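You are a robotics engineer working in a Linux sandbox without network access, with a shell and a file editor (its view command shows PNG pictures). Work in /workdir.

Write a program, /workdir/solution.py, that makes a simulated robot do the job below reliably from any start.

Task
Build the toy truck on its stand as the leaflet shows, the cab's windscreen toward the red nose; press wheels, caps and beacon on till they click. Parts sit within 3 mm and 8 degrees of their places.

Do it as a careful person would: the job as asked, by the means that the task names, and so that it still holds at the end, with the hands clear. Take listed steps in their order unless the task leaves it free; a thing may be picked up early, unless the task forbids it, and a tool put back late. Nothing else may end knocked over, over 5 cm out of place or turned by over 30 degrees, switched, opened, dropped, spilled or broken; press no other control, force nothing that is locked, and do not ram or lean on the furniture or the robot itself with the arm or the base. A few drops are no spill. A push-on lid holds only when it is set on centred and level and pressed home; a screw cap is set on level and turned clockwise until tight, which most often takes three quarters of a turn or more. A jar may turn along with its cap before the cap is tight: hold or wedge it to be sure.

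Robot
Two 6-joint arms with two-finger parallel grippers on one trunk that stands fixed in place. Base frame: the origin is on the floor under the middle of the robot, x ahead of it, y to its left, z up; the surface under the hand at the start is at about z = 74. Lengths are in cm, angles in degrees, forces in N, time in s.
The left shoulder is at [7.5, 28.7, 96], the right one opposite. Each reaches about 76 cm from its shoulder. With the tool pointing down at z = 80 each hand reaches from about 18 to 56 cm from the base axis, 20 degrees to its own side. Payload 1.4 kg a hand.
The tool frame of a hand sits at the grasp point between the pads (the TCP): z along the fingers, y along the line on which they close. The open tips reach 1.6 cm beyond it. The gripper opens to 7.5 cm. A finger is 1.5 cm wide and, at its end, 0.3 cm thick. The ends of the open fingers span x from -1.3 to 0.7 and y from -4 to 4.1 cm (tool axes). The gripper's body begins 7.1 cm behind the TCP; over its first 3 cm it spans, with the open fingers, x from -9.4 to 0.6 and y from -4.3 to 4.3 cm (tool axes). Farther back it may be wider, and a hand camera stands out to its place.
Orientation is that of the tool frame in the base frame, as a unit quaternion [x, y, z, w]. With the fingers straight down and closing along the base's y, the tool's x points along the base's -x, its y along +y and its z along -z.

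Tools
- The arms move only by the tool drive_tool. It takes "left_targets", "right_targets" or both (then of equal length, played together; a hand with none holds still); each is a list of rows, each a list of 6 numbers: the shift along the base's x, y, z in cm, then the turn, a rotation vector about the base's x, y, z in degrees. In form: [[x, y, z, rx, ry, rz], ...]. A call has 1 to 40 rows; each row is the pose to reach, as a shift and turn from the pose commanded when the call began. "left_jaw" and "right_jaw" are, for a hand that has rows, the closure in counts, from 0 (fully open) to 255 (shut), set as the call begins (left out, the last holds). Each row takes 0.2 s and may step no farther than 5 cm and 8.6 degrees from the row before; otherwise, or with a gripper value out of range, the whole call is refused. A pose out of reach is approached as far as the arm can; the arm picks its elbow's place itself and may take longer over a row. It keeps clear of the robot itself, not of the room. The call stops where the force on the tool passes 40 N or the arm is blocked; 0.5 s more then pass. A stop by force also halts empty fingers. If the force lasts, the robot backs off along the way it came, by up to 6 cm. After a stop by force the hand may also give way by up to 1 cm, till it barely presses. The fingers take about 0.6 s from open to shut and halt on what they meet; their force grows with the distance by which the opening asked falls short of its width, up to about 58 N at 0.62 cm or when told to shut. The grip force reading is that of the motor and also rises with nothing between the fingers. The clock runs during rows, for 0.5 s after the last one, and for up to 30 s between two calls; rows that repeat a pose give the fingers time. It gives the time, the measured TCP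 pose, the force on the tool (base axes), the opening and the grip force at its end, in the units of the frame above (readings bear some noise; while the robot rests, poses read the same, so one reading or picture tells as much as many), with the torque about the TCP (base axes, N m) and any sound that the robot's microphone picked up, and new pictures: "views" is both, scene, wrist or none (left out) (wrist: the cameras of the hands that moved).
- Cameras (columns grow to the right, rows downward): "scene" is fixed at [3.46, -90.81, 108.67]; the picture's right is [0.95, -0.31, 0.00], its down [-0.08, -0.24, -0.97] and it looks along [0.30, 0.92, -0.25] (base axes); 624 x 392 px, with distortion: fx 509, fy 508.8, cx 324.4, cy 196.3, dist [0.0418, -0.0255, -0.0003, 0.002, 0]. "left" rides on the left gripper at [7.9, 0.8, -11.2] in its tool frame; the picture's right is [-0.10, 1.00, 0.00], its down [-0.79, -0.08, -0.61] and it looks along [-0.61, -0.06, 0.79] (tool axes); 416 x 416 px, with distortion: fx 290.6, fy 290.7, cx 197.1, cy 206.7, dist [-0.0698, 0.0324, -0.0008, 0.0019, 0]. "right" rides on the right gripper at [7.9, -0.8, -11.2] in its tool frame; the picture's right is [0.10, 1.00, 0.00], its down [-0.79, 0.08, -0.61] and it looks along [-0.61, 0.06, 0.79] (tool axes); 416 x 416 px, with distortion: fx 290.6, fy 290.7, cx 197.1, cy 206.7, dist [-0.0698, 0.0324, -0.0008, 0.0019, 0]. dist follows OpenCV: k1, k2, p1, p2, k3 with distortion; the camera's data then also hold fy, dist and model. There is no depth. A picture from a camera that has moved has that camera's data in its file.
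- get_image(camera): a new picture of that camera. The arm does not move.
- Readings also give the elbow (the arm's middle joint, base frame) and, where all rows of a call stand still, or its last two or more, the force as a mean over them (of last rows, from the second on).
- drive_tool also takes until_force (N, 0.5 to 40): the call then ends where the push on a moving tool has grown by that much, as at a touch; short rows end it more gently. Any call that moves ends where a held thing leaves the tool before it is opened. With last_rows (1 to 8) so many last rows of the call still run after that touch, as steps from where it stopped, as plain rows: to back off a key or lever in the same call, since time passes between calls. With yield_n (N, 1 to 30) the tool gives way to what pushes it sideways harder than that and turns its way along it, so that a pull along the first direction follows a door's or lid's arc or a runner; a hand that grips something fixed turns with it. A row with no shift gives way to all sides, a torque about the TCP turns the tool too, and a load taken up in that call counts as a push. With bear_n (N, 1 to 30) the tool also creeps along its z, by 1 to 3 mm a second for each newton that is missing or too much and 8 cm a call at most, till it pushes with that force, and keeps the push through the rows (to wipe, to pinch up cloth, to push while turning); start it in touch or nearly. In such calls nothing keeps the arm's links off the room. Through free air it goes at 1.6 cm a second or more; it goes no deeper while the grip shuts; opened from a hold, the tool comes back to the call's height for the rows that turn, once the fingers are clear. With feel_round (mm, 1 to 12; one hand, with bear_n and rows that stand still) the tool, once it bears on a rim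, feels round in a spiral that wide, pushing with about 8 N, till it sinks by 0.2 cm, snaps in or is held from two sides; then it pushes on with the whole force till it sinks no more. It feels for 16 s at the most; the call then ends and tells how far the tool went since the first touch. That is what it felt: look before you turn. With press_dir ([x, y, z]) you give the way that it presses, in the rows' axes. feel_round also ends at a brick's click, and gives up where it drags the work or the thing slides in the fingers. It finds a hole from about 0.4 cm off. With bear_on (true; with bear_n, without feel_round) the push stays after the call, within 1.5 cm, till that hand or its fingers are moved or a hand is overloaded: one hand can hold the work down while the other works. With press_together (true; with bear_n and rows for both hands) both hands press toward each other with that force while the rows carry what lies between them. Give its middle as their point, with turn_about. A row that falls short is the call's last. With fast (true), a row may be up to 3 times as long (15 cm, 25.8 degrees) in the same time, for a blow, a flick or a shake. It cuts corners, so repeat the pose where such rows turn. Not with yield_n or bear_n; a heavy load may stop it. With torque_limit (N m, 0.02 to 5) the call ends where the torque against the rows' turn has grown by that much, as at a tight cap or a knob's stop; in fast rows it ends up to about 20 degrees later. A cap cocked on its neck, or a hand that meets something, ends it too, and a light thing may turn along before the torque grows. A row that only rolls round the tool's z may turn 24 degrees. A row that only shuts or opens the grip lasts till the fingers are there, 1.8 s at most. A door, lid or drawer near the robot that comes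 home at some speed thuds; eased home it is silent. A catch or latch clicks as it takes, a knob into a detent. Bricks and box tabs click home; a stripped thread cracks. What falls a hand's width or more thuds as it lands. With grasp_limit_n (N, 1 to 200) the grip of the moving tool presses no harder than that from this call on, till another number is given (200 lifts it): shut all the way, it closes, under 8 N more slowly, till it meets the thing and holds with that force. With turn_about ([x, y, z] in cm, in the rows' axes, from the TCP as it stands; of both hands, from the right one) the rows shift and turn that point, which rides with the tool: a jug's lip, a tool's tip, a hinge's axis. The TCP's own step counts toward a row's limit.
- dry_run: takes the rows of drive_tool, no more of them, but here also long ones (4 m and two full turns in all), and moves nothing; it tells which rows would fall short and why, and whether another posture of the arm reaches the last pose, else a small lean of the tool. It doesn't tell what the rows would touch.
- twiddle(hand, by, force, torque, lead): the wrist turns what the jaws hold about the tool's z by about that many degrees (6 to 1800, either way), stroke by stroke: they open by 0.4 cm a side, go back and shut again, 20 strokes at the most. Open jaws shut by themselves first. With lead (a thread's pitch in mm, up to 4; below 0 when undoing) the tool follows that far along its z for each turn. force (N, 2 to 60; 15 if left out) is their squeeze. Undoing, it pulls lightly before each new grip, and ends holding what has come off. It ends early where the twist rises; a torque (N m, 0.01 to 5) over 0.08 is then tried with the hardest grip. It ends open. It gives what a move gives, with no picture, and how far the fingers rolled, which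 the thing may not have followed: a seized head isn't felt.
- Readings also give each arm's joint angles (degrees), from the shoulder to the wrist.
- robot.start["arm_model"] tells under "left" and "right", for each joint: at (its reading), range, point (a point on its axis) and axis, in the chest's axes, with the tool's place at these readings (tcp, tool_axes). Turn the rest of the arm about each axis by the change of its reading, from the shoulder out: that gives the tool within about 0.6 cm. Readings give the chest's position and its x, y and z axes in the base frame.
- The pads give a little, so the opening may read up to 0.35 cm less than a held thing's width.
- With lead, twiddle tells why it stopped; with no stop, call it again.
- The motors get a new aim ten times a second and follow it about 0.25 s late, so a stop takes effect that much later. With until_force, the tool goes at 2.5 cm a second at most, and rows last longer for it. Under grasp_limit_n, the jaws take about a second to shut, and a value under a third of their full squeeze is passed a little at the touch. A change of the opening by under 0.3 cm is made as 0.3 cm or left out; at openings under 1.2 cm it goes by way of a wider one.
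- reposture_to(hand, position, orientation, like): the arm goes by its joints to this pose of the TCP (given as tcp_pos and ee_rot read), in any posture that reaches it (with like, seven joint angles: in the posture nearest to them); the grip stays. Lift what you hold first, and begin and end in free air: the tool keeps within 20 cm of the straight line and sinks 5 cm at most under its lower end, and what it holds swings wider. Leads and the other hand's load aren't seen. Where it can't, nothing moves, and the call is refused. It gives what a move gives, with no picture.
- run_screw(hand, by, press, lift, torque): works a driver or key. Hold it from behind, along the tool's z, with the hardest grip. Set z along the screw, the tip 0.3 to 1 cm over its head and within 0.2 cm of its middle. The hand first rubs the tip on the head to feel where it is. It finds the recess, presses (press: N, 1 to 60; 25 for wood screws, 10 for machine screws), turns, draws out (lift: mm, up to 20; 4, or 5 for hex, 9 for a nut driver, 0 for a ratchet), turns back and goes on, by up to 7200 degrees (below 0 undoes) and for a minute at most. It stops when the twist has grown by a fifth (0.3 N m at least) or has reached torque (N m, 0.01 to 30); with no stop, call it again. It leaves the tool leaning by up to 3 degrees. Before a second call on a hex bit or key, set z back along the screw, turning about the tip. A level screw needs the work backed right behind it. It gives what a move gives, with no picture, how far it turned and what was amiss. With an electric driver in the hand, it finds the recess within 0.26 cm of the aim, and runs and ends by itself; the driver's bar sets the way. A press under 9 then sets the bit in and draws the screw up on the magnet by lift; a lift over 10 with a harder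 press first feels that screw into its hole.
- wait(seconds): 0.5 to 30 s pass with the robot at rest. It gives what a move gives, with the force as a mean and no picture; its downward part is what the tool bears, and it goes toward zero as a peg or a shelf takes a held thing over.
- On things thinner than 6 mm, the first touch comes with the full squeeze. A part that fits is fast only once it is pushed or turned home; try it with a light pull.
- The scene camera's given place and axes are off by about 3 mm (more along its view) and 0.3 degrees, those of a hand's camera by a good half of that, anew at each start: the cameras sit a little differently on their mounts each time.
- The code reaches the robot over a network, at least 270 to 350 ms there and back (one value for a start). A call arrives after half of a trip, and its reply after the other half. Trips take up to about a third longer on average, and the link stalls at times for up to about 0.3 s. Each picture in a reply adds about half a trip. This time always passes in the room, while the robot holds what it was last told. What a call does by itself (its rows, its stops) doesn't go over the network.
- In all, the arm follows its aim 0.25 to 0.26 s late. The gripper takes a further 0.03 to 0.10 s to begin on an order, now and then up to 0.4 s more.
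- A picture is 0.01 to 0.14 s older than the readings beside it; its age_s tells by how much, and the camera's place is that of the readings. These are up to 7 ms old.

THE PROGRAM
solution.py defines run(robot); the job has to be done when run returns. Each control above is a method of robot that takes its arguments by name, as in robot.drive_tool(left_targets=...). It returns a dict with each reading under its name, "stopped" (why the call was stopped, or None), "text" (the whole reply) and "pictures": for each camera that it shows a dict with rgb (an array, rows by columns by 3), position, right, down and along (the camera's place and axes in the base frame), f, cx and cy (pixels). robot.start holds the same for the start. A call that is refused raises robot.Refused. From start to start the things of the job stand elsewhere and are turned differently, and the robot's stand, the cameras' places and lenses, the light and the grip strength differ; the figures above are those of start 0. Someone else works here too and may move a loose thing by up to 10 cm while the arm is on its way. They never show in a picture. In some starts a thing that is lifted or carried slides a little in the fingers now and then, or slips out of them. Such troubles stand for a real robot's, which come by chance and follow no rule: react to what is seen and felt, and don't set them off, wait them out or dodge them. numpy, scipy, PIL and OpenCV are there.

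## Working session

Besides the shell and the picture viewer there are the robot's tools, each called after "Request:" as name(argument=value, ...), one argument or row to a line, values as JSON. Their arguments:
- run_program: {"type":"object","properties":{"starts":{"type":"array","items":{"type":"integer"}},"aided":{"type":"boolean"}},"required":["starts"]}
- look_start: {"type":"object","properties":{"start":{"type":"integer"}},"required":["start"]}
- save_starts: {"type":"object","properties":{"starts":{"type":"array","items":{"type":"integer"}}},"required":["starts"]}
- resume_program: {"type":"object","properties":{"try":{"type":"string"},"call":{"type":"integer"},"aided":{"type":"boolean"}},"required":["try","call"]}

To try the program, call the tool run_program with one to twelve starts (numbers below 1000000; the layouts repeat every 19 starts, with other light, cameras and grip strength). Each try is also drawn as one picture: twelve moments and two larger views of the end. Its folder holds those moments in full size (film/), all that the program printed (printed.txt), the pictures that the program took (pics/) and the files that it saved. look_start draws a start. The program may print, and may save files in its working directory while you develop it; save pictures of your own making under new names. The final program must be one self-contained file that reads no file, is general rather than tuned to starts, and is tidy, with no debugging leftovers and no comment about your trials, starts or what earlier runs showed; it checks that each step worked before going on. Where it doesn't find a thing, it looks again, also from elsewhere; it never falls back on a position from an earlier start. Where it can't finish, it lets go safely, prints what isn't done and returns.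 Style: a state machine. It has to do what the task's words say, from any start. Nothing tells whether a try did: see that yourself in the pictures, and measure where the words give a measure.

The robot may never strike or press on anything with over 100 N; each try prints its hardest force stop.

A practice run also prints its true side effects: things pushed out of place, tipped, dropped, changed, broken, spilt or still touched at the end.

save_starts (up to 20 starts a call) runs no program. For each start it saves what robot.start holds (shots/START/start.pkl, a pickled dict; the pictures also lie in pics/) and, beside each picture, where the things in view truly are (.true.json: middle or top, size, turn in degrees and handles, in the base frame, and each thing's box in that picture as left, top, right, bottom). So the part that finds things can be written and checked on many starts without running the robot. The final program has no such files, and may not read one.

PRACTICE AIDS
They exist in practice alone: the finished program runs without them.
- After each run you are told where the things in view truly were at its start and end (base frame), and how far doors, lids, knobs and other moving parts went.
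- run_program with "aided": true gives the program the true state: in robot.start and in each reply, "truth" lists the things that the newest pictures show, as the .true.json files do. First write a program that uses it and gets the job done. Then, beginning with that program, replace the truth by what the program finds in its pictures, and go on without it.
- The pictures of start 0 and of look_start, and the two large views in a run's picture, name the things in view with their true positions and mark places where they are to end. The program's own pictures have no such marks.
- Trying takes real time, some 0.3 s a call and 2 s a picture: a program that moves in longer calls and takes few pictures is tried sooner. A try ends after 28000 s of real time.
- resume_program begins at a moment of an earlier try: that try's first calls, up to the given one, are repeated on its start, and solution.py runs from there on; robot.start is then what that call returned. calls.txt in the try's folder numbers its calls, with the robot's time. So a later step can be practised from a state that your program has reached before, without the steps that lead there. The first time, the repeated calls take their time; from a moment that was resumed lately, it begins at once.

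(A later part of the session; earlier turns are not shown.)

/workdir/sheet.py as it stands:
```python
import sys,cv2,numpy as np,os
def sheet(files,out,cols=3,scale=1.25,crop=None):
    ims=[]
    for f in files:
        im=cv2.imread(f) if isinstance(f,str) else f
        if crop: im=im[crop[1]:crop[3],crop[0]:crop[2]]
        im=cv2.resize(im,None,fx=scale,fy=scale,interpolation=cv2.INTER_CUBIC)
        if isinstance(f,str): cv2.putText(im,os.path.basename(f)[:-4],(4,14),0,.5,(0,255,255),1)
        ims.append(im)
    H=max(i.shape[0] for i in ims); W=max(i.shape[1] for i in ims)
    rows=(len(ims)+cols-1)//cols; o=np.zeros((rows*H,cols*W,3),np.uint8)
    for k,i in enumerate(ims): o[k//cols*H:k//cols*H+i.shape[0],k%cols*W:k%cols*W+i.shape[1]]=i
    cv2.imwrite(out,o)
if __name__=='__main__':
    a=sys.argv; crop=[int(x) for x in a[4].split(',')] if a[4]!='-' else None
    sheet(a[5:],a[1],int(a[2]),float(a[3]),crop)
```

```bash
cd /workdir; cat src/d_vision.py; cat dev.py kin.py xlib.py
```

```text
# ---------------------------------------------------------------- vision

MAT_CHROMA = np.array([-0.42, -0.17])
MARGIN = 10


def chroma(rgb):
    """Log ratios of red and blue to green."""
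    logs = np.log(rgb + 4)
    return logs[..., 0] - logs[..., 1], logs[..., 2] - logs[..., 1]


def colour_shares(rgb):
    """For balanced colours, how far each pixel belongs to each of COLOURS (0 to 1)."""
    a, b = chroma(rgb)
    light = rgb.mean(axis=-1)
    lit = ramp(rgb.max(axis=-1), 22, 40)
    neutral = ramp(np.hypot(a - 0.01, b), 0.2, 0.1)
    shares = {
        'any': np.ones_like(a),
        'mat': ramp(a, -0.12, -0.26) * ramp(b, -0.42, -0.32) * ramp(b, 0.12, 0.0),
        'wood': ramp(a, -0.16, -0.02) * ramp(a, 0.42, 0.3) * ramp(b, -0.14, -0.22) * ramp(b, -0.7, -0.55) * lit,
        'red': ramp(a, 0.3, 0.5) * ramp(b + 0.15 * a, -0.36, -0.2) * lit,
        'orange': ramp(a, 0.24, 0.38) * ramp(b + 0.15 * a, -0.2, -0.36) * lit,
        'yellow': ramp(b, -0.45, -0.65) * ramp(a, -0.2, -0.05) * ramp(a, 0.42, 0.3) * lit,
        'blue': ramp(b, 0.1, 0.28) * ramp(a, -0.03, -0.16),
        'green': ramp(b, -0.27, -0.4) * ramp(a, -0.25, -0.42) * lit,
        'white': neutral * ramp(light, 45, 80),
        'grey': ramp(np.hypot(a + 0.05, b), 0.26, 0.14) * ramp(light, 25, 45),
        'black': ramp(np.hypot(a, b), 0.34, 0.18) * ramp(light, 105, 70),
    }
    return np.stack([shares[name] for name in COLOURS], axis=-1).astype(np.float32)


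class Lens:
    """Takes distortion and colour cast out of one camera's pictures."""

    def __init__(self, picture):
        height, width = picture['rgb'].shape[:2]
        self.f = picture['f']
        self.centre = np.array([picture['cx'], picture['cy']]) + MARGIN
        given = np.array([[self.f, 0, picture['cx']], [0, picture.get('fy', self.f), picture['cy']], [0, 0, 1]])
        ideal = np.array([[self.f, 0, self.centre[0]], [0, self.f, self.centre[1]], [0, 0, 1]])
        self.size = (width + 2 * MARGIN, height + 2 * MARGIN)
        self.maps = cv2.initUndistortRectifyMap(given, np.array(picture.get('dist', np.zeros(5)), float), None,
                                                ideal, self.size, cv2.CV_32FC1)
        self.inside = ((self.maps[0] > 3) & (self.maps[0] < width - 4)
                       & (self.maps[1] > 3) & (self.maps[1] < height - 4))
        self.casts = []

    def develop(self, picture):
        rgb = cv2.remap(picture['rgb'].astype(np.float32), *self.maps, cv2.INTER_CUBIC,
                        borderMode=cv2.BORDER_REPLICATE).clip(0, 255)
        coarse = cv2.resize(rgb, None, fx=0.25, fy=0.25, interpolation=cv2.INTER_AREA)
        a, b = chroma(coarse)
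        on_mat = (a < -0.22) & (coarse[..., 1] > 50) & (np.abs(b + 0.17) < 0.22)
        if on_mat.mean() > 0.04:
            self.casts.append([np.median(a[on_mat]), np.median(b[on_mat])])
        cast = np.median(self.casts[-15:], axis=0) - MAT_CHROMA if self.casts else np.zeros(2)
        return rgb * np.exp(-np.array([cast[0], 0, cast[1]], np.float32))


class View:
    """A picture, the pose of its camera, and the things known to block its sight."""

    def __init__(self, lens, picture, camera, blinds=()):
        self.lens, self.camera = lens, camera
        self.rgb = lens.develop(picture)
        self.smooth = cv2.GaussianBlur(self.rgb, (0, 0), 0.6)
        self.shares = colour_shares(self.smooth)
        self.blinds = list(blinds)

    def share(self, colour):
        return self.shares[..., COLOURS.index(colour)]

    def project(self, points):
        local = apply(inverse(self.camera), points)
        return self.lens.centre + self.lens.f * local[..., :2] / np.maximum(local[..., 2:], 0.5)

    def rays(self, pixels):
        flat = (np.asarray(pixels, float) - self.lens.centre) / self.lens.f
        return unit(np.concatenate([flat, np.ones_like(flat[..., :1])], axis=-1)) @ self.camera[:3, :3].T

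    def on_level(self, pixels, height):
        rays, eye = self.rays(pixels), self.camera[:3, 3]
        return eye + rays * (height - eye[2]) / np.minimum(rays[..., 2:], -1e-3)

    def sees(self, points, others=()):
        """Which points lie in the picture with nothing known in front of them."""
        pixels = np.round(self.project(points)).astype(int)
        seen = ((pixels >= 0) & (pixels < self.lens.size)).all(axis=1)
        seen &= (points - self.camera[:3, 3]) @ self.camera[:3, 2] > 1
        seen[seen] = self.lens.inside[pixels[seen, 1], pixels[seen, 0]]
        eye = self.camera[:3, 3]
        blinds = [(shape, self.camera @ mount) for shape, mount in self.blinds]
        for shape, frame in blinds + list(others):
            rays, to_middle = unit(points - eye), apply(frame, shape.middle) - eye
            near = seen & (np.linalg.norm(np.cross(rays, to_middle), axis=1) < shape.radius + 0.2)
            if near.any():
                back = inverse(frame)
                seen[near] = ~shape.hides(apply(back, eye), apply(back, points[near]), grow=0.05, short=0.2)
        return seen


def sample(image, pixels):
    return cv2.remap(image, pixels[..., 0].astype(np.float32), pixels[..., 1].astype(np.float32),
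                     cv2.INTER_LINEAR, borderMode=cv2.BORDER_REPLICATE)


class Edges:
    """The edge points of a shape that a view should show, and what it shows across each of them."""

    STEP = 0.5

    def __init__(self, view, shape, frame, reach, others=()):
        self.view = view
        eye = apply(inverse(frame), view.camera[:3, 3])
        sight = eye - shape.points
        left, right = (sight * shape.left).sum(axis=1) > 0, (sight * shape.right).sum(axis=1) > 0
        index = np.flatnonzero((left != right) | (left & shape.sharp))
        index = index[view.sees(apply(frame, shape.points[index]), others)]
        if len(index):
            index = index[~shape.hides(eye, shape.points[index], grow=-0.01)]
        self.points, self.weights = shape.points[index], shape.weights[index]
        if not len(index):
            return
        self.pixels = view.project(apply(frame, self.points))
        along = view.project(apply(frame, self.points + 0.01 * shape.tangents[index])) - self.pixels
        along = unit(along)
        rightward = np.c_[-along[:, 1], along[:, 0]]
        left, right = left[index], right[index]
        self.normals = np.where(left[:, None], rightward, -rightward)
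        inner = np.where(left, shape.colours[index, 0], shape.colours[index, 1])
        outer = np.where(left & right, shape.colours[index, 1], -1)
        self.outline = outer < 0
        self.scan(along, inner, outer, reach)

    def scan(self, along, inner, outer, reach):
        """Finds the colour steps across each point and rates how well they suit its faces."""
        pad = 5
        steps = np.arange(-int(reach / self.STEP) - pad, int(reach / self.STEP) + pad + 1) * self.STEP
        line = self.pixels[:, None] + steps[None, :, None] * self.normals[:, None]
        rgb = sum(sample(self.view.rgb, line + k * along[:, None]) for k in (-1, 0, 1)) / 3
        change = rgb[:, 4:] + rgb[:, 3:-1] - rgb[:, 1:-3] - rgb[:, :-4]
        level = cv2.blur(rgb.mean(axis=2), (13, 1))[:, 2:-2] + 25
        grey = change.mean(axis=2)
        strength = np.sqrt(0.5 * grey ** 2 + 1.5 * ((change - grey[..., None]) ** 2).sum(axis=2))
        before, here, after = (strength[:, pad - 2 + k:strength.shape[1] - pad + 2 + k] for k in (-1, 0, 1))
        bend = np.minimum(before - 2 * here + after, -1e-6)
        self.offsets = steps[pad:-pad] + self.STEP * np.clip(0.5 * (before - after) / bend, -0.5, 0.5)
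        contrast = here / level[:, pad - 2:level.shape[1] - pad + 2]
        shares = np.concatenate([sample(self.view.shares[..., k:k + 4], line).reshape(*line.shape[:2], -1)
                                 for k in range(0, len(COLOURS), 4)], axis=2)
        rows = np.arange(len(inner))
        own, other = shares[rows, :, inner], shares[rows, :, np.maximum(outer, 0)]
        count = here.shape[1]
        within = np.maximum(own[:, :count], own[:, 2:count + 2])
        beyond = np.where((outer < 0)[:, None], 1 - 0.85 * np.minimum(own[:, -count:], own[:, -count - 2:-2]),
                          np.maximum(other[:, -count:], other[:, -count - 2:-2]))
        beyond = np.where((inner == 0)[:, None], 1, beyond)
        self.ratings = ((here >= before) & (here > after)) * ramp(contrast, 0.05, 0.3) * within * beyond

    def match(self, frame, width):
        """Per point: how far the best step lies from it (px), its rating, and the gain of a twist."""
        world = apply(frame, self.points)
        moved = ((self.view.project(world) - self.pixels) * self.normals).sum(axis=1)
        gaps = self.offsets - moved[:, None]
        ratings = self.ratings / (1 + (gaps / width) ** 2) ** 2
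        best = np.arange(len(gaps)), ratings.argmax(axis=1)
        local = apply(inverse(self.view.camera), world)
        depth = local[:, 2:]
        slope = np.c_[self.normals, -(self.normals * local[:, :2]).sum(axis=1, keepdims=True) / depth]
        slope = (self.view.lens.f * slope / depth) @ self.view.camera[:3, :3].T
        return gaps[best], ratings[best], np.c_[slope, np.cross(world - frame[:3, 3], slope)]


class Fit:
    """The pose of a shape that best suits the edges in some views and a prior guess.

    quality is the share of the expected edge that was found, and support its amount.
    """

    NOISE = 1.0

    def __init__(self, shape, guess, covariance, views, others=(), widths=(6, 3, 1.5, 0.8), start=None):
        self.frame = guess if start is None else start
        prior = np.linalg.inv(covariance)
        self.information = np.zeros((6, 6))
        self.quality = self.support = 0.0
        for width in widths:
            scans = [Edges(view, shape, self.frame, 2 * width + 1.5, others) for view in views]
            self.scans = [scan for scan in scans if len(scan.points)]
            if not self.scans:
                break
            for _ in range(4):
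                gaps, ratings, gains = (np.concatenate(part) for part in
                                        zip(*(scan.match(self.frame, width) for scan in self.scans)))
                shares = np.concatenate([scan.weights for scan in self.scans])
                weights = shares * ratings / (self.NOISE ** 2 + 0.25 * width ** 2)
                self.information = gains.T @ (gains * weights[:, None])
                pull = gains.T @ (weights * gaps) + prior @ twist_between(self.frame, guess)
                self.frame = twisted(self.frame, np.linalg.solve(self.information + prior, pull))
            self.support = (shares * ratings).sum()
            self.quality = self.support / shares.sum()
        self.covariance = np.linalg.inv(self.information + prior)

import json,pickle,glob,os,sys
SRC=sorted(glob.glob('/workdir/src/*.py'))
for _f in SRC: exec(compile(open(_f).read(),_f,'exec'))
np.set_printoptions(precision=3,suppress=True,linewidth=200)
def loadpic(png):
    p=json.load(open(png[:-4]+'.json')); p['rgb']=cv2.imread(png)[:,:,::-1].copy(); return p
def campose(p):
    R=np.array([p['right'],p['down'],p['along']],float).T; u,_,v=np.linalg.svd(R); return pose(p['position'],u@v)
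_L={}
def loadview(png,blinds=()):
    p=loadpic(png); key=(os.path.dirname(png),png.split('_')[-1])
    if key not in _L: _L[key]=Lens(p)
    v=View(_L[key],p,campose(p),blinds); v.name=os.path.basename(png); v.given=campose(p); return v
def draw(view,items,scale=2,crop=None,others=(),text=None):
    im=cv2.resize(view.rgb.clip(0,255).astype(np.uint8)[:,:,::-1],None,fx=scale,fy=scale,interpolation=cv2.INTER_CUBIC)
    for shape,frame in items:
        e=Edges(view,shape,frame,3,others)
        if not len(e.points): continue
        g,r,_=e.match(frame,0.8)
        for p,rr in zip(e.pixels,r):
            q=tuple(np.round(((p+.5)*scale-.5)*16).astype(int)); cv2.circle(im,q,12,(255,255,0) if rr>.3 else (255,0,255),-1,cv2.LINE_AA,4)
    if crop is not None: im=im[max(0,int(crop[1]*scale)):int(crop[3]*scale),max(0,int(crop[0]*scale)):int(crop[2]*scale)].copy()
    cv2.putText(im,text or getattr(view,'name',''),(4,14),0,.5,(0,255,255),1)
    return im
from sheet import sheet
import numpy as np
from scipy.spatial.transform import Rotation as Rot
def rx(a): c,s=np.cos(a),np.sin(a); return np.array([[1,0,0],[0,c,-s],[0,s,c]])
def ry(a): c,s=np.cos(a),np.sin(a); return np.array([[c,0,s],[0,1,0],[-s,0,c]])
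def rz(a): c,s=np.cos(a),np.sin(a); return np.array([[c,-s,0],[s,c,0],[0,0,1]])
PAR=np.array([6,30,96,2,26.4,24.5,6,7.41,16.62,4.4])
LIM=np.radians([[-148,173],[-88,118],[2,175],[-88,88],[2,178],[-118,118]])
def fk(side,q,P=PAR):
    # side +1 left, -1 right
    R=rz(-side*q[0]); p=np.array([P[0],side*P[1],P[2]])+R@[P[3],0,0]
    R=R@ry(q[1]); p=p+R@[0,0,P[4]]
    R=R@ry(q[2]); p=p+R@[-P[6],0,P[5]]
    R=R@ry(q[3]); p=p+R@[0,0,P[7]]
    R=R@rx(-side*(q[4]-np.pi/2))@rz(-side*q[5])
    return p+R@[P[9],0,P[8]],R
def ik(side,p,R,P=PAR):
    w=p-R@[P[9],0,P[8]]-[P[0],side*P[1],P[2]]
    yaw=np.arctan2(w[1],w[0]); L=rz(-yaw)@R
    pitch=np.arctan2(L[0,2],L[2,2])%(2*np.pi)
    M=ry(-pitch)@L
    b=np.arctan2(-M[1,2],M[2,2]); c=np.arctan2(-M[0,1],M[0,0])
    r=np.hypot(w[0],w[1])-P[3]-P[7]*np.sin(pitch); h=w[2]-P[7]*np.cos(pitch)
    l2=np.hypot(P[5],P[6]); k=(r*r+h*h-P[4]**2-l2**2)/(2*P[4]*l2)
    if abs(k)>1: return None
    e=np.arccos(k); q2=np.arctan2(r,h)-np.arctan2(l2*np.sin(e),P[4]+l2*np.cos(e)); q3=e+np.arctan2(P[6],P[5])
    return np.array([-side*yaw,q2,q3,pitch-q2-q3,np.pi/2-side*b,-side*c])
if __name__=='__main__':
    from mont import load
    np.set_printoptions(precision=3,suppress=True,linewidth=200)
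    for s in range(0,19,3):
        d=load(s)
        for h,sd in (('left',1),('right',-1)):
            m=d['arm_model'][h]; q=np.radians(np.delete(m['at'],2)); p,R=fk(sd,q)
            print(s,h,p-[0,0,96]-m['tcp'],np.degrees(Rot.from_matrix(R@np.array(m['tool_axes'])).as_rotvec()),p-d[h+'_tcp_pos'],np.degrees(ik(sd,p,R)-q))
import numpy as np
from scipy.spatial.transform import Rotation as Rot
def rx(a): c,s=np.cos(a),np.sin(a); return np.array([[1,0,0],[0,c,-s],[0,s,c]])
def ry(a): c,s=np.cos(a),np.sin(a); return np.array([[c,0,s],[0,1,0],[-s,0,c]])
def rz(a): c,s=np.cos(a),np.sin(a); return np.array([[c,-s,0],[s,c,0],[0,0,1]])
PAR=np.array([6,30,96,2,26.4,24.5,6,7.41,16.62,4.4])
LIM=np.radians([[-148,173],[-88,118],[2,175],[-88,88],[2,178],[-118,118]])
def fk(side,q,P=PAR):
    # side +1 left, -1 right
    R=rz(-side*q[0]); p=np.array([P[0],side*P[1],P[2]])+R@[P[3],0,0]
    R=R@ry(q[1]); p=p+R@[0,0,P[4]]
    R=R@ry(q[2]); p=p+R@[-P[6],0,P[5]]
    R=R@ry(q[3]); p=p+R@[0,0,P[7]]
    R=R@rx(-side*(q[4]-np.pi/2))@rz(-side*q[5])
    return p+R@[P[9],0,P[8]],R
def ik(side,p,R,P=PAR):
    w=p-R@[P[9],0,P[8]]-[P[0],side*P[1],P[2]]
    yaw=np.arctan2(w[1],w[0]); L=rz(-yaw)@R
    pitch=np.arctan2(L[0,2],L[2,2])%(2*np.pi)
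    M=ry(-pitch)@L
    b=np.arctan2(-M[1,2],M[2,2]); c=np.arctan2(-M[0,1],M[0,0])
    r=np.hypot(w[0],w[1])-P[3]-P[7]*np.sin(pitch); h=w[2]-P[7]*np.cos(pitch)
    l2=np.hypot(P[5],P[6]); k=(r*r+h*h-P[4]**2-l2**2)/(2*P[4]*l2)
    if abs(k)>1: return None
    e=np.arccos(k); q2=np.arctan2(r,h)-np.arctan2(l2*np.sin(e),P[4]+l2*np.cos(e)); q3=e+np.arctan2(P[6],P[5])
    return np.array([-side*yaw,q2,q3,pitch-q2-q3,np.pi/2-side*b,-side*c])
import pickle, time
np.set_printoptions(precision=2,suppress=True,linewidth=200)
DOWN=np.array([[-1,0,0],[0,1,0],[0,0,-1.]])
def rv(*v): return Rot.from_rotvec(np.radians(v)).as_matrix()
def ori(yaw=0,tilt=0,roll=0): return rv(0,0,yaw)@rv(roll,0,0)@rv(0,-tilt,0)@DOWN
LOG=[]
def save(): pickle.dump(LOG,open('log.pkl','wb'))
class Arm:
    def __init__(s,robot,h):
        s.robot,s.h=robot,h; s.r=robot.start; s.side=1 if h=='left' else -1
        s.p=np.array(s.r[h+'_tcp_pos'],float); s.R=Rot.from_quat(s.r[h+'_ee_rot']).as_matrix()
        if s.r['clock']==0: s.R=DOWN
    def meas(s): return np.array(s.r[s.h+'_tcp_pos']),Rot.from_quat(s.r[s.h+'_ee_rot']).as_matrix()
    def ok(s,p,R):
        q=ik(s.side,np.array(p,float),R)
        return q is not None and np.all(q>LIM[:,0]+.03) and np.all(q<LIM[:,1]-.03) and q[2]>np.radians(22)
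    def rows(s,poses,views='none',jaw=None,quiet=False,**kw):
        rows=[[float(x) for x in [*(p-s.p),*np.degrees(Rot.from_matrix(R@s.R.T).as_rotvec())]] for p,R in poses]
        args={s.h+'_targets':rows,'views':views,**kw}
        if jaw is not None: args[s.h+'_jaw']=jaw
        t0=time.time(); s.r=s.robot.drive_tool(**args); s.p,s.R=poses[-1]; p,R=poses[-1]
        mp,mR=s.meas()
        LOG.append(dict(h=s.h,cmd=(p,R),dt=time.time()-t0,r={k:v for k,v in s.r.items() if k!='pictures'},pics=s.r['pictures']))
        if not quiet: print(len(LOG),s.h,'t',s.r['clock'],'cmd',p,'err',mp-p,np.degrees(Rot.from_matrix(mR@R.T).as_rotvec()),'F',s.r[s.h+'_ft_force'],'w',s.r[s.h+'_grip_width'],'stop',s.r['stopped'],'dq',np.degrees(ik(s.side,mp,mR)-ik(s.side,p,R)),'real %.1f'%LOG[-1]['dt'])
        return s.r
    def go(s,p=None,R=None,v=3.0,w=7.0,hold=1,**kw):
        p=s.p if p is None else np.array(p,float); R=s.R if R is None else R
        if not s.ok(p,R): print('UNREACHABLE',s.h,p); return None
        d=p-s.p; a=Rot.from_matrix(R@s.R.T).as_rotvec()
        n=int(max(1,np.ceil(np.linalg.norm(d)/v),np.ceil(np.degrees(np.linalg.norm(a))/w)))
        poses=[(s.p+d*k/n,Rot.from_rotvec(a*k/n).as_matrix()@s.R) for k in range(1,n+1)]
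        return s.rows(poses+[poses[-1]]*hold,**kw)
    def look(s,target,R,dist,**kw):
        # camera looks at target through the free part of the picture
        d=R@np.array([-np.sin(np.radians(22)),0,np.cos(np.radians(22))])
        cam=np.array(target)-d*dist
        return s.go(cam-R@np.array([7.9,0.78*s.side,-11.3]),R,views='wrist',**kw)
```

```bash
cd /workdir; cat t2.py t3.py t4.py; cat solution.py | tail -22
```

```text
from dev import *
P0=dict(cx=43.3,cy=-3.5,cz=77.3,cyaw=0.,L=9.3,W=3.9,th=.4,px=8.4,py=1.9,pr=.21,ph=3.5,pt=3.3,x0=.65,x1=7.6,y0=1.4,y1=3.9,wall=.2,fh=.45,rx=7.65,r1=1.1,r2=2.65,
 sx=1.65,sy0=3.95,sy1=4.75,sz=0.1,ex0=9.35,ex1=10.2,ey=1.2,ez=0.05,by=2.0,bz=-.4,
 dt=.45,hx=8.4,hy=1.9,hr=.3,ox0=2.2,ox1=7.0,oy=2.7,oh=.5,ow=.25,bx0=-6.4,bx1=-1.1,bty=1.7,bh=.5,bw=.25,dW=2.8,dyaw=0.,mx0=24.2,mx1=54.3,my0=-37.7,my1=29.6)
def chassis(p):
    class q: pass
    q.__dict__; p=type('o',(),p)
    S=[box(-p.L,p.L,-p.W,p.W,-p.th,0,'wood')]; M=[]
    for sx in (1,-1):
        for sy in (1,-1):
            S+=fence(sx*p.x0,sx*p.x1,sy*p.y0,sy*p.y1,p.wall,p.fh,'wood')
            S+=[cylinder(p.pr,0,p.ph,'wood',sx*p.px,sy*p.py,count=12)]
        S+=[box(-p.sx,p.sx,sx*p.sy0,sx*p.sy1,75.1-p.cz,p.sz,'wood'),box(sx*p.ex0,sx*p.ex1,-p.ey,p.ey,p.bz,p.ez,'wood')]
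        M+=[patch(rectangle(p.rx,p.L,sx*p.r2,sx*p.W),0,'red','any')]
    S+=[box(-p.ex1,p.ex1,-p.by,p.by,75.1-p.cz,p.bz,'wood')]
    M+=[patch(rectangle(p.rx,p.L,-p.r1,p.r1),0,'red','any')]
    return Shape(S,M), flat_pose(p.cx,p.cy,p.cz,(-90+p.cyaw*10)*DEG)
def deck(p):
    p=type('o',(),p)
    S=[box(-9.3,9.3,-p.dW,p.dW,-p.dt,0,'white')]+fence(p.ox0,p.ox1,-p.oy,p.oy,p.ow,p.oh,'orange')+fence(p.bx0,p.bx1,-p.bty,p.bty,p.bw,p.bh,'wood')
    M=[patch(circle(p.hr,sx*p.hx,sy*p.hy,12),0,'any','white') for sx in (1,-1) for sy in (1,-1)]
    return Shape(S,M), flat_pose(29,-3.5,76.1+p.dt,(-91+p.dyaw*10)*DEG)
def mat(p):
    p=type('o',(),p)
    return Shape([],[patch(rectangle(p.mx0,p.mx1,p.my0,p.my1),0,'mat','any')],plain=[box(p.mx0,p.mx1,p.my0,p.my1,-1.1,-.02,'wood')],step=1.0),pose((0,0,75.1))
fing=[Solid(np.array([[.6,1.6],[-.6,1.6],[-9.4,-5.2],[-9.4,-7.1],[.6,-7.1]]),0,1,'black')]
def finger_blind(v,side):
    # crude mask: hull solids of the two open fingers, in camera frame
    out=[]
    for s in (1,-1):
        fr=pose((0,0,0),np.array([[0,0,1.],[1,0,0],[0,1,0]]))
        o=np.array([[s*3.6,1.9],[s*4.2,1.9],[s*6.6,-5.2],[s*6.6,-8],[s*3.6,-8]]); o=o[ConvexHull(o).vertices]
        out.append(Solid(o,-1,.9,'black',frame=fr))
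        o=np.array([[s*3.6,-1.],[s*5,-1],[s*6.6,-5.2],[s*6.6,-8],[s*3.6,-8]]); o=o[ConvexHull(o).vertices]
        out.append(Solid(o,-9,.9,'black',frame=fr))
    out.append(box(-10,1,-6,6,-9,-5,'black'))
    R=np.array([[-.1*side,1,0],[-.79,-.08*side,-.61],[-.61,-.06*side,.79]]).T;u,_,vv=np.linalg.svd(R)
    return [(Shape([],plain=out),inverse(pose((7.9,.78*side,-11.3),u@vv)))]
if __name__=='__main__':
    d='runs/004_start0/pics/'
    files=sorted(glob.glob(d+'0[0-4]*_[lr]*.png'))[:37]; files=[f for f in files if int(os.path.basename(f)[:3])<=44]
    views=[loadview(f,finger_blind(None,1 if 'left' in f else -1)) for f in files]
    p=dict(P0); C,TC=chassis(p); D,TD=deck(p)
    class Both(Shape):
        def __init__(s,items):
            sol=[];s.solids=[]
            for k in ('points','tangents','left','right'):
                setattr(s,k,np.concatenate([apply(T,getattr(sh,k)) if k=='points' else getattr(sh,k)@T[:3,:3].T for sh,T in items]))
            for k in ('colours','sharp','weights'): setattr(s,k,np.concatenate([getattr(sh,k) for sh,T in items]))
            s.planes=np.concatenate([sh.planes@inverse(T) for sh,T in items]); o=np.cumsum([0]+[len(sh.planes) for sh,T in items]); s.first_plane=np.concatenate([sh.first_plane+k for (sh,T),k in zip(items,o)])
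    def world(p): return Both([chassis(p),deck(p),mat(p)])
    W=world(p)
    for v in views:
        # pivot the prior at the camera
        c=v.camera[:3,3]; Ws=Both([(W,pose(-c))])
        f=Fit(Ws,pose(c),spread(.5,3),[v],widths=(14,10,6,4,3,1.5,1)); v.camera=inverse(f.frame@pose(-c))@v.camera
    keys=list(p)
    for it in range(10):
        W=world(p); dW=[]
        for k in keys:
            q=dict(p); q[k]+=1e-5; W2=world(q)
            if len(W2.points)!=len(W.points): q[k]-=2e-5; W2=world(q); dW.append(-(W2.points-W.points)/1e-5)
            else: dW.append((W2.points-W.points)/1e-5)
        dW=np.stack(dW,-1); n=len(keys); A=np.eye(n+6*len(views))*1.; A[:n,:n]*=100; b=np.zeros(len(A)); width=[3,2,2,1.5,1.5,1,1,.8,.8,.8][it]; Q=[]
        from scipy.spatial import cKDTree; tr=cKDTree(W.points)
        for i,v in enumerate(views):
            e=Edges(v,W,np.eye(4),2*width+1.5); g,r,J=e.match(np.eye(4),width); idx=tr.query(e.points)[1]
            Jp=np.einsum('ni,nik->nk',J[:,:3],dW[idx]); J[:,3:]=np.cross(e.points-v.camera[:3,3],J[:,:3])
            F=np.c_[Jp,-J]; ii=np.r_[np.arange(n),n+6*i+np.arange(6)]; w=r*e.weights
            A[np.ix_(ii,ii)]+=F.T@(F*w[:,None]); b[ii]+=F.T@(w*g); Q.append(r.mean())
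        x=np.linalg.solve(A,b)
        for k,dx in zip(keys,x): p[k]+=dx
        for i,v in enumerate(views): v.camera=twisted(v.camera,x[n+6*i:n+6*i+6])
    print({k:round(float(x),3) for k,x in p.items()})
    for v,q in zip(views,Q):
        t=twist_between(v.given,v.camera); print(v.name,'%.2f'%q,t[:3],t[3:]/DEG)
    pickle.dump((p,{v.name:v.camera for v in views}),open('ba.pkl','wb'))
    vv={v.name[:3]:v for v in views}
    sheet([draw(vv[k],[(world(p),np.eye(4))],2,(0,0,436,290)) for k in ('030','034','013','041')],'v/a.png',2,1)
from dev import *
import kin
p,cams=pickle.load(open('ba.pkl','rb'))
def chain(side,q):
    P=kin.PAR; out=[]
    R=np.eye(3); o=np.array([P[0],side*P[1],P[2]]); out.append((o,-side*EZ)); R=kin.rz(-side*q[0]); o=o+R@[P[3],0,0]
    out.append((o,R[:,1])); R=R@kin.ry(q[1]); o=o+R@[0,0,P[4]]
    out.append((o,R[:,1])); R=R@kin.ry(q[2]); o=o+R@[-P[6],0,P[5]]
    out.append((o,R[:,1])); R=R@kin.ry(q[3]); o=o+R@[0,0,P[7]]
    out.append((o,-side*R[:,0])); R=R@kin.rx(-side*(q[4]-np.pi/2))
    out.append((o,-side*R[:,2])); R=R@kin.rz(-side*q[5])
    return out,pose(o+R@[P[9],0,P[8]],R)
def torques(side,q):
    J,T=chain(side,q); o=[j[0] for j in J]
    ms=[(1,1.3,(o[1]+o[2])/2),(2,1.0,(o[2]+o[3])/2),(3,.45,(o[3]+o[4])/2),(4,.4,apply(T,[-4.4,0,-15])),(5,.7,apply(T,[-4.,0,-8]))]
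    return np.array([sum(m*9.81*.01*np.cross(c-J[j][0],-EZ)@J[j][1] for k,m,c in ms if k>=j) for j in range(6)])
st=pickle.load(open('shots/0/start.pkl','rb'))
for h,side in (('right',-1),('left',1)):
    T0=pose(st[h+'_tcp_pos'],Rotation.from_quat(st[h+'_ee_rot']).as_matrix()); M=inverse(T0)@campose(st['pictures'][h])
    D=[]
    for n,c in cams.items():
        if h in n and n[:3] not in ('002','005','008','026'):
            g=campose(loadpic('runs/004_start0/pics/'+n))@inverse(M); q=kin.ik(side,g[:3,3],g[:3,:3]); t=c@inverse(M); qt=kin.ik(side,t[:3,3],t[:3,:3])
            D.append((n,q,torques(side,q),c)); print(n[:3],np.round(q/DEG),np.round((qt-q)/DEG,1),np.round(D[-1][2],2))
    for mode in (0,1,2):
        def res(x,show=False):
            r=[x[:6]/(3*DEG),x[6:12]/(np.array([.3,.3,.3,2,2,2])*DEG if mode else 1e-7),x[12:15]/.2,x[15:18]/(.3*DEG),x[18:24]/(DEG if mode>1 else 1e-7)]
            for n,q,t,c in D:
                T=chain(side,q+x[:6]+x[6:12]*t+x[18:24]*np.tanh(t/.05))[1]@M@pose(x[12:15],turn(x[15:18]))
                look=pose((0,-5,20)); e=twist_between(T@look,c@look); r+=[e[:3]/.05,e[3:]/(.2*DEG)]
                if show: E.append(np.r_[e[:3],e[3:]/DEG])
            return np.concatenate(r)
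        s=least_squares(res,np.zeros(24),loss='soft_l1',x_scale=.01); E=[]; res(s.x,True); print(mode,s.x[:6]/DEG,s.x[6:12]/DEG,s.x[18:]/DEG,s.x[12:15],s.x[15:18]/DEG,'\n   rms',np.sqrt(np.mean(np.array(E)**2,0)))
from dev import *
import kin
exec(open('t3.py').read().split("st=pickle")[0].split("cams=pickle.load(open('ba.pkl','rb'))")[1])
p,cams=pickle.load(open('ba.pkl','rb'))
st=pickle.load(open('shots/0/start.pkl','rb'))
def fkx(side,q,dq,geo):
    P=kin.PAR
    g=lambda i: pose(geo[6*i:6*i+3],turn(geo[6*i+3:6*i+6]))
    q=q+dq
    return pose((P[0],side*P[1],P[2]))@g(0)@pose((0,0,0),kin.rz(-side*q[0]))@pose((P[3],0,0))@g(1)@pose((0,0,0),kin.ry(q[1]))@pose((0,0,P[4]))@g(2)@pose((0,0,0),kin.ry(q[2]))@pose((-P[6],0,P[5]))@g(3)@pose((0,0,0),kin.ry(q[3]))@pose((0,0,P[7]))@g(4)@pose((0,0,0),kin.rx(-side*(q[4]-np.pi/2)))@g(5)@pose((0,0,0),kin.rz(-side*q[5]))@pose((P[9],0,P[8]))@g(6)
for h,side in (('right',-1),('left',1)):
    T0=pose(st[h+'_tcp_pos'],Rotation.from_quat(st[h+'_ee_rot']).as_matrix()); M=inverse(T0)@campose(st['pictures'][h])
    D=[]
    for n,c in cams.items():
        if h in n and n[:3] not in ('002','005','008','026'):
            g=campose(loadpic('runs/004_start0/pics/'+n))@inverse(M); q=kin.ik(side,g[:3,3],g[:3,:3])
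            D.append((n,q,torques(side,q),c))
    q0=np.array([35,40,75,60,90,0])*DEG
    for name,(comp,gain,gt,gr) in dict(off=(0,0,0,0),comp=(1,0,0,0),gain=(0,1,0,0),len=(0,0,1,0),rot=(0,0,0,1),geo=(0,0,1,1),gc=(1,1,0,0),geoc=(1,0,1,1),all=(1,1,1,1)).items():
        sig=np.r_[[3*DEG]*6,np.array([.3,.3,.3,2,2,2])*DEG*comp,[.04*gain]*6,np.tile([.4*gt]*3+[1*DEG*gr]*3,6),[.2]*3,[.3*DEG]*3]+1e-7
        def err(x,d):
            x=x*sig; n,q,t,c=d; T=fkx(side,q,x[:6]+x[6:12]*t+x[12:18]*(q-q0),x[18:])@M
            look=pose((0,-5,20)); e=twist_between(T@look,c@look); return np.r_[e[:3]/.05,e[3:]/(.2*DEG)]
        s=least_squares(lambda x:np.concatenate([x]+[err(x,d) for d in D]),np.zeros(len(sig)),max_nfev=6)
        n=len(sig); J=s.jac[n:]; r=s.fun[n:]; Hi=np.linalg.inv(s.jac.T@s.jac); loo=[]
        for i in range(len(D)):
            Ji=J[6*i:6*i+6]; loo.append(np.linalg.solve(np.eye(6)-Ji@Hi@Ji.T,r[6*i:6*i+6])*np.r_[[.05]*3,[.2]*3])
        print(h,name,'cost %.0f'%s.cost,'loo',np.sqrt(np.mean(np.array(loo)**2,0)))
        x=s.x*sig
        if name in('gain','gc','all'): print('    off',x[:6]/DEG,'comp',x[6:12]/DEG,'gain',x[12:18])
        if name in ('len','geo'): print((x[18:].reshape(7,6)/np.r_[1,1,1,DEG,DEG,DEG]).round(2).tolist())
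        d=R@np.array([-np.sin(np.radians(22)),0,np.cos(np.radians(22))])
        cam=np.array(target)-d*dist
        return s.go(cam-R@np.array([7.9,0.78*s.side,-11.3]),R,views='wrist',**kw)
def run(robot):
    L,Rr=Arm(robot,'left'),Arm(robot,'right')
    L.go([28,30,98],DOWN)
    Rr.go([35,-5,92],DOWN)
    L.look([37,-5,95],ori(-90,50),28)
    Rr.go(jaw=255,hold=4,views='wrist'); L.look([37,-5,95],ori(-90,55),25)
    Rr.go([35,-5,92],ori(90),views='wrist'); L.look([35,-5,95],ori(-90,50),30)
    Rr.go(jaw=0,hold=4,views='wrist'); L.look([35,-5,95],ori(-90,55),30)
    L.go([28,40,98],DOWN)
    Rr.go([44,-18,88],DOWN)
    for j in (50,100,150,200,230,255,0): Rr.go(jaw=j,hold=3,views='wrist')
    for k in range(3): Rr.go(hold=4)
    for ax in range(3):
        for d in [.1]*5+[-.1]*7+[.3]*2+[-.03]*3:
            p=Rr.p.copy(); p[ax]+=d; Rr.go(p,hold=1)
    for k in range(6):
        Rr.go([44,-18,88]+np.random.uniform(-5,5,3),ori(np.random.uniform(-30,60),np.random.uniform(0,30)),hold=0)
        Rr.go(hold=0);Rr.go(hold=4)
    save()
```

View /workdir/start0/pics/000_scene.png

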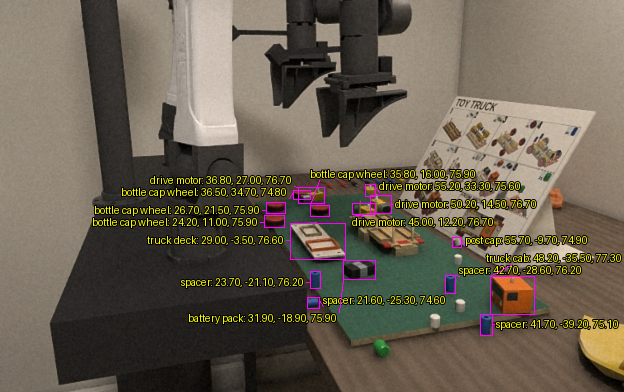

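```bash
cd /workdir; ls runs/003_start0/pics runs/004_start0/pics/*.png | head -100; cat shots/0/pics/*scene*.true.json | head -c 3000
```

```text
runs/004_start0/pics/000_left.png
runs/004_start0/pics/000_right.png
runs/004_start0/pics/000_scene.png
runs/004_start0/pics/002_right.png
runs/004_start0/pics/004_right.png
runs/004_start0/pics/005_right.png
runs/004_start0/pics/006_right.png
runs/004_start0/pics/008_right.png
runs/004_start0/pics/009_right.png
runs/004_start0/pics/010_right.png
runs/004_start0/pics/012_right.png
runs/004_start0/pics/013_right.png
runs/004_start0/pics/014_right.png
runs/004_start0/pics/016_right.png
runs/004_start0/pics/017_right.png
runs/004_start0/pics/019_right.png
runs/004_start0/pics/020_right.png
runs/004_start0/pics/022_right.png
runs/004_start0/pics/023_right.png
runs/004_start0/pics/024_right.png
runs/004_start0/pics/026_right.png
runs/004_start0/pics/030_left.png
runs/004_start0/pics/032_left.png
runs/004_start0/pics/033_left.png
runs/004_start0/pics/034_left.png
runs/004_start0/pics/036_left.png
runs/004_start0/pics/037_left.png
runs/004_start0/pics/038_left.png
runs/004_start0/pics/040_left.png
runs/004_start0/pics/041_left.png
runs/004_start0/pics/042_left.png
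runs/004_start0/pics/044_left.png
runs/004_start0/pics/047_left.png
runs/004_start0/pics/048_left.png
runs/004_start0/pics/049_left.png
runs/004_start0/pics/051_left.png
runs/004_start0/pics/052_left.png
runs/004_start0/pics/054_left.png
runs/004_start0/pics/055_left.png
runs/004_start0/pics/057_left.png
runs/004_start0/pics/060_right.png
runs/004_start0/pics/061_right.png
runs/004_start0/pics/063_right.png
runs/004_start0/pics/064_right.png
runs/004_start0/pics/065_right.png
runs/004_start0/pics/067_right.png
runs/004_start0/pics/068_right.png
runs/004_start0/pics/069_right.png
runs/004_start0/pics/071_right.png
runs/004_start0/pics/072_right.png
runs/004_start0/pics/073_right.png
runs/004_start0/pics/075_right.png
runs/004_start0/pics/076_right.png
runs/004_start0/pics/078_left.png
runs/004_start0/pics/080_right.png
runs/004_start0/pics/081_left.png
runs/004_start0/pics/082_right.png
runs/004_start0/pics/083_left.png
runs/004_start0/pics/085_right.png
runs/004_start0/pics/086_left.png
runs/004_start0/pics/090_right.png
runs/004_start0/pics/091_right.png
runs/004_start0/pics/092_right.png
runs/004_start0/pics/093_right.png
runs/004_start0/pics/095_right.png
runs/004_start0/pics/096_right.png
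runs/004_start0/pics/097_right.png

runs/003_start0/pics:
000_left.json
000_left.png
000_right.json
000_right.png
000_scene.json
000_scene.png
002_right.json
002_right.png
004_right.json
004_right.png
005_right.json
005_right.png
006_right.json
006_right.png
007_right.json
007_right.png
010_left.json
010_left.png
012_left.json
012_left.png
013_left.json
013_left.png
014_left.json
014_left.png
015_left.json
015_left.png
018_right.json
018_right.png
018_scene.json
018_scene.png
019_right.json
{"time_s": 0.0, "things": [{"name": "drive motor", "centre": [36.8, 27.0, 76.7], "size": [6.3, 2.2, 3.2], "yaw": -163.0, "tilt": 0, "foot_top_z": [75.1, 78.3], "box": [298, 187, 324, 203]}, {"name": "drive motor", "centre": [45.0, 12.2, 76.7], "size": [6.3, 2.2, 3.2], "yaw": 100.0, "tilt": 0, "foot_top_z": [75.1, 78.3], "box": [352, 203, 375, 214]}, {"name": "drive motor", "centre": [55.2, 33.3, 75.6], "size": [6.3, 2.2, 3.2], "yaw": 73.0, "tilt": 0, "foot_top_z": [74.0, 77.2], "box": [365, 184, 375, 196]}, {"name": "drive motor", "centre": [50.2, 14.5, 76.7], "size": [6.3, 2.2, 3.2], "yaw": -85.0, "tilt": 0, "foot_top_z": [75.1, 78.3], "box": [370, 195, 391, 213]}, {"name": "spacer", "centre": [21.6, -25.3, 74.6], "size": [1.3, 1.3, 2.3], "yaw": 93.0, "tilt": 90, "foot_top_z": [73.8, 75.4], "box": [307, 297, 319, 308]}, {"name": "spacer", "centre": [23.7, -21.1, 76.2], "size": [1.3, 1.3, 2.3], "yaw": 123.0, "tilt": 0, "foot_top_z": [75.1, 77.4], "box": [310, 271, 320, 288]}, {"name": "spacer", "centre": [41.7, -39.2, 75.1], "size": [1.3, 1.3, 2.3], "yaw": 164.0, "tilt": 0, "foot_top_z": [74.0, 76.3], "box": [480, 314, 492, 335]}, {"name": "spacer", "centre": [42.7, -28.6, 76.2], "size": [1.3, 1.3, 2.3], "yaw": -95.0, "tilt": 0, "foot_top_z": [75.1, 77.4], "box": [445, 275, 455, 293]},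 {"name": "truck deck", "centre": [29.0, -3.5, 76.6], "size": [18.6, 5.6, 1.0], "yaw": -91.0, "tilt": 0, "foot_top_z": [76.1, 77.1], "box": [290, 223, 345, 259]}, {"name": "truck cab", "centre": [48.2, -35.5, 77.3], "size": [4.0, 4.6, 4.4], "yaw": 166.0, "tilt": 0, "foot_top_z": [75.1, 79.5], "box": [490, 276, 534, 314]}, {"name": "battery pack", "centre": [31.9, -18.9, 75.9], "size": [4.6, 2.6, 1.7], "yaw": 12.0, "tilt": 0, "foot_top_z": [75.1, 76.8], "box": [343, 260, 375, 279]}, {"name": "bottle cap wheel", "centre": [26.7, 21.5, 75.9], "size": [4.2, 4.2, 1.6], "yaw": -105.0, "tilt": 0, "foot_top_z": [75.1, 76.7], "box": [266, 202, 285, 213]}, {"name": "bottle cap wheel", "centre": [24.2, 11.0, 75.9], "size": [4.2, 4.2, 1.6], "yaw": 102.0, "tilt": 0, "foot_top_z": [75.1, 76.7], "box": [264, 215, 284, 227]}, {"name": "bottle cap wheel", "centre": [36.5, 34.7, 74.8], "size": [4.2, 4.2, 1.6], "yaw": -60.0, "tilt": 0, "foot_top_z": [74.0, 75.6], "box": [293, 190, 310, 199]}, {"name": "bottle cap wheel", "centre": [35.8, 16.0, 75.9], "size": [4.2, 4.2, 1.6], "yaw": -90.0, "tilt": 0, "foot_top_z": [75.1, 76.7], "box": [310, 205, 329, 216]}, {"name": "post cap", "centre": [55.7, -9.7, 74.9], "size": [1.3, 1.3, 1.4], "yaw": 34.0, "tilt": 149, "foot_top_z": [73.9, 75.9], "box": [452, 237, 461, 247]}]}
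```

```bash
cd /workdir; d=runs/004_start0/pics; python3 sheet.py v/a.png 4 1.2 - $d/047_left.png $d/048_left.png $d/049_left.png $d/051_left.png $d/052_left.png $d/054_left.png $d/055_left.png $d/057_left.png $d/060_right.png $d/061_right.png $d/063_right.png $d/064_right.png; ls runs/003_start0/pics/*.png
```

```text
runs/003_start0/pics/000_left.png
runs/003_start0/pics/000_right.png
runs/003_start0/pics/000_scene.png
runs/003_start0/pics/002_right.png
runs/003_start0/pics/004_right.png
runs/003_start0/pics/005_right.png
runs/003_start0/pics/006_right.png
runs/003_start0/pics/007_right.png
runs/003_start0/pics/010_left.png
runs/003_start0/pics/012_left.png
runs/003_start0/pics/013_left.png
runs/003_start0/pics/014_left.png
runs/003_start0/pics/015_left.png
runs/003_start0/pics/018_right.png
runs/003_start0/pics/018_scene.png
runs/003_start0/pics/019_right.png
runs/003_start0/pics/019_scene.png
runs/003_start0/pics/020_right.png
runs/003_start0/pics/020_scene.png
runs/003_start0/pics/021_right.png
runs/003_start0/pics/021_scene.png
runs/003_start0/pics/022_right.png
runs/003_start0/pics/022_scene.png
runs/003_start0/pics/023_right.png
runs/003_start0/pics/023_scene.png
runs/003_start0/pics/024_right.png
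runs/003_start0/pics/024_scene.png
```

View /workdir/v/a.png

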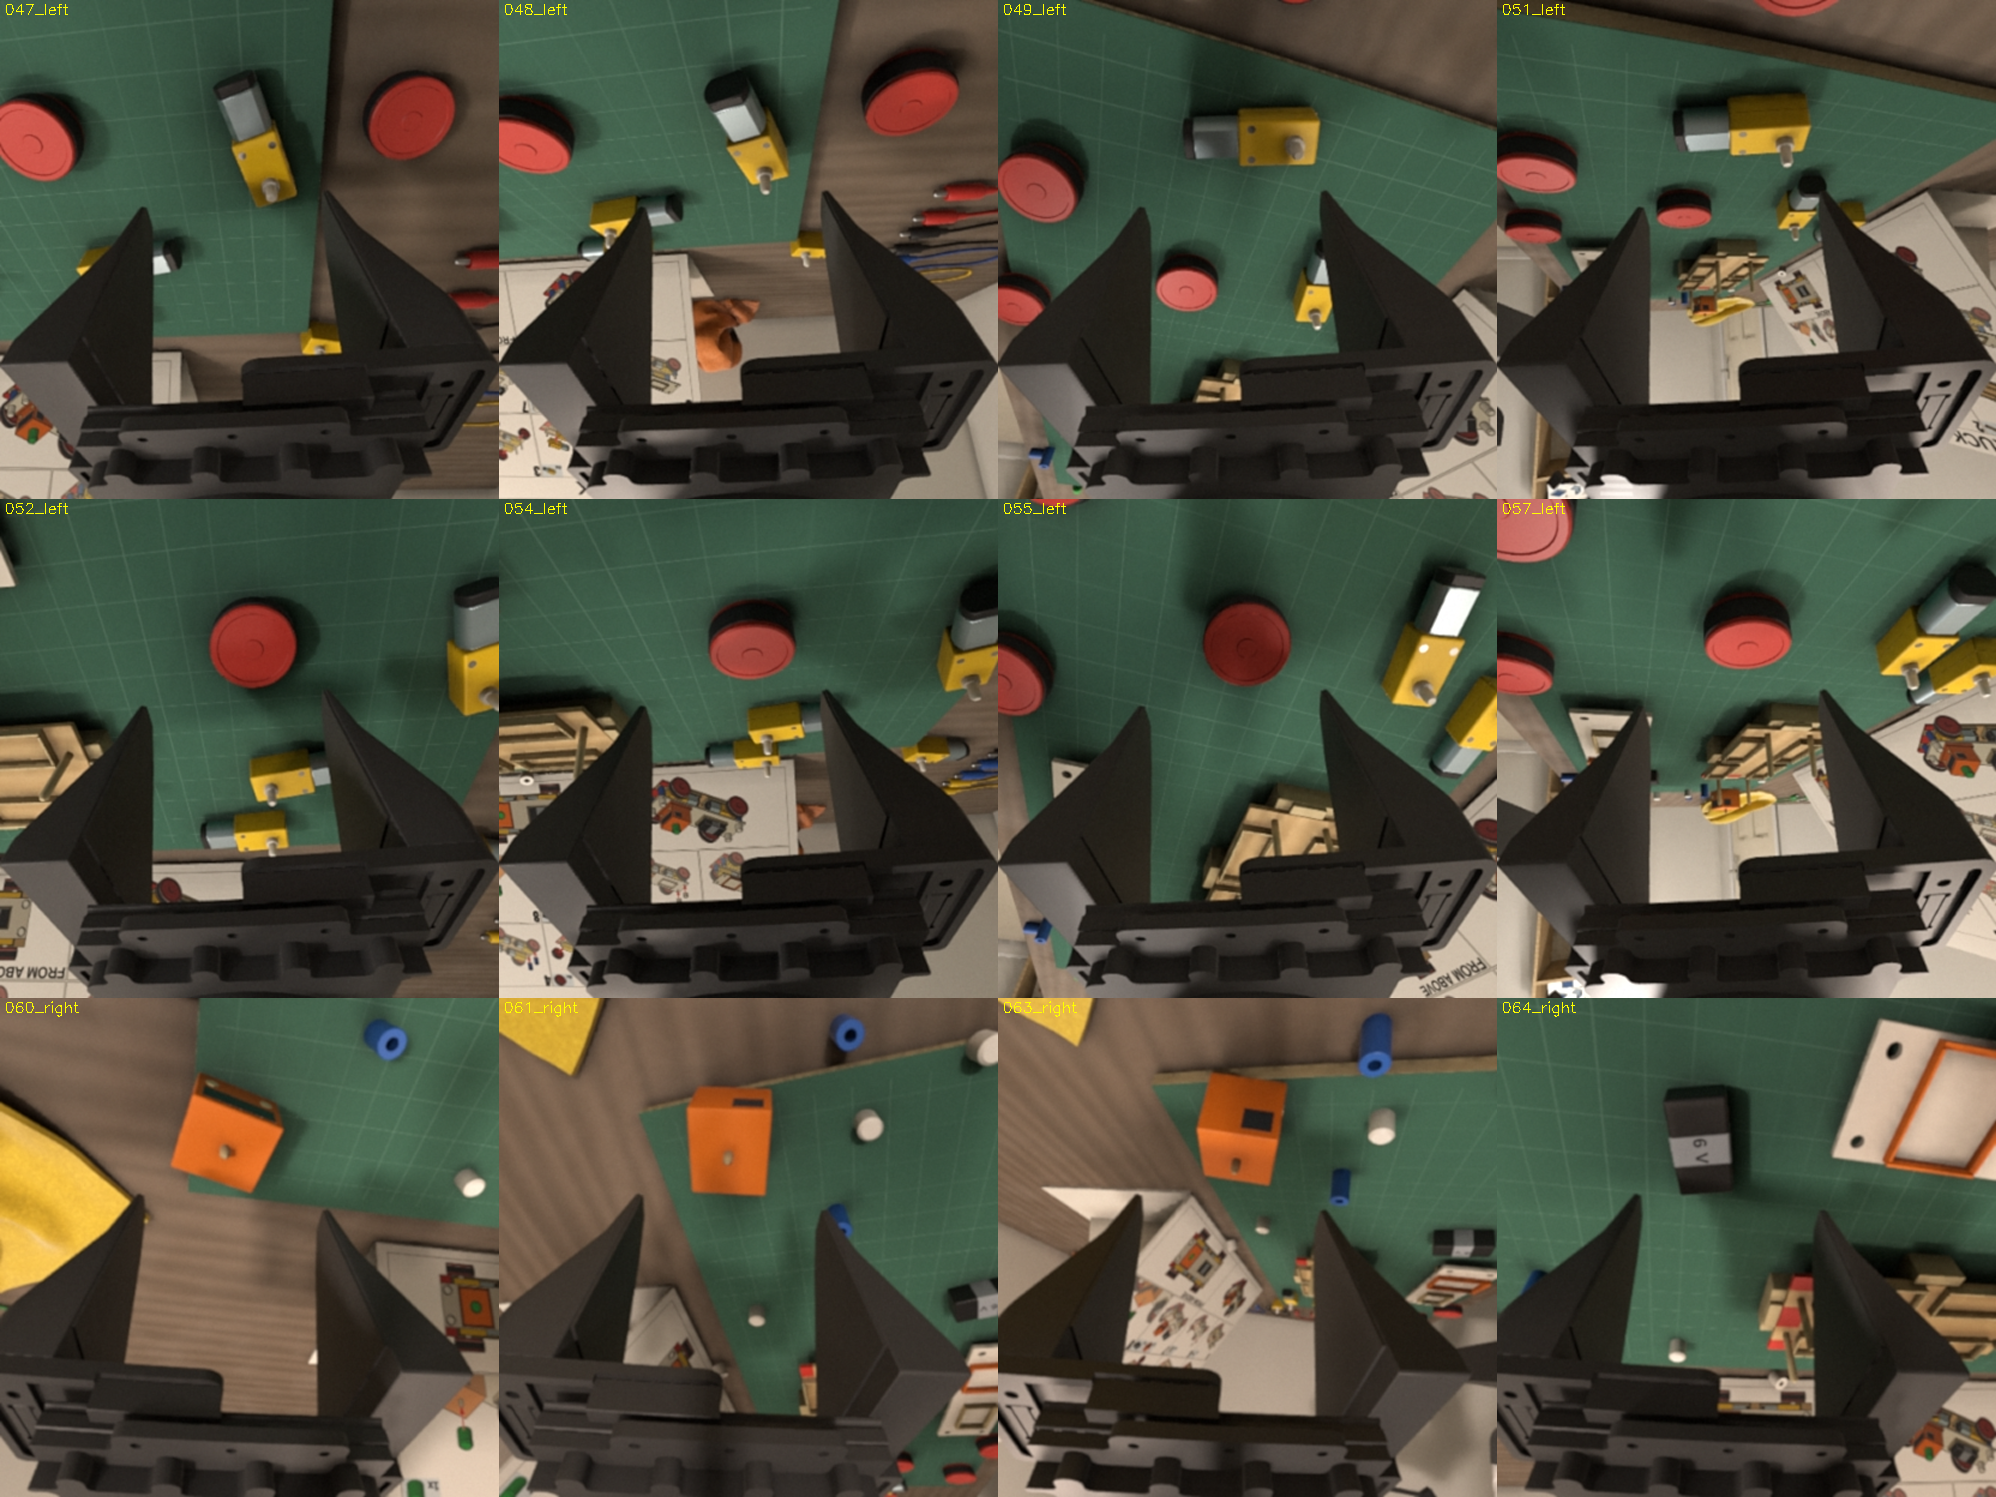

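```bash
cd /workdir; python3 - <<'E'
import cv2,glob
from sheet import sheet
fs=['runs/003_start0/pics/%s.png'%n for n in ('004_right','005_right','006_right','007_right','012_left','013_left')]
sheet([cv2.rotate(cv2.resize(cv2.imread(f),None,fx=1.6,fy=1.6,interpolation=cv2.INTER_CUBIC),cv2.ROTATE_180) for f in fs],'v/a.png',3,1)
E
```

```text
(no output)
```

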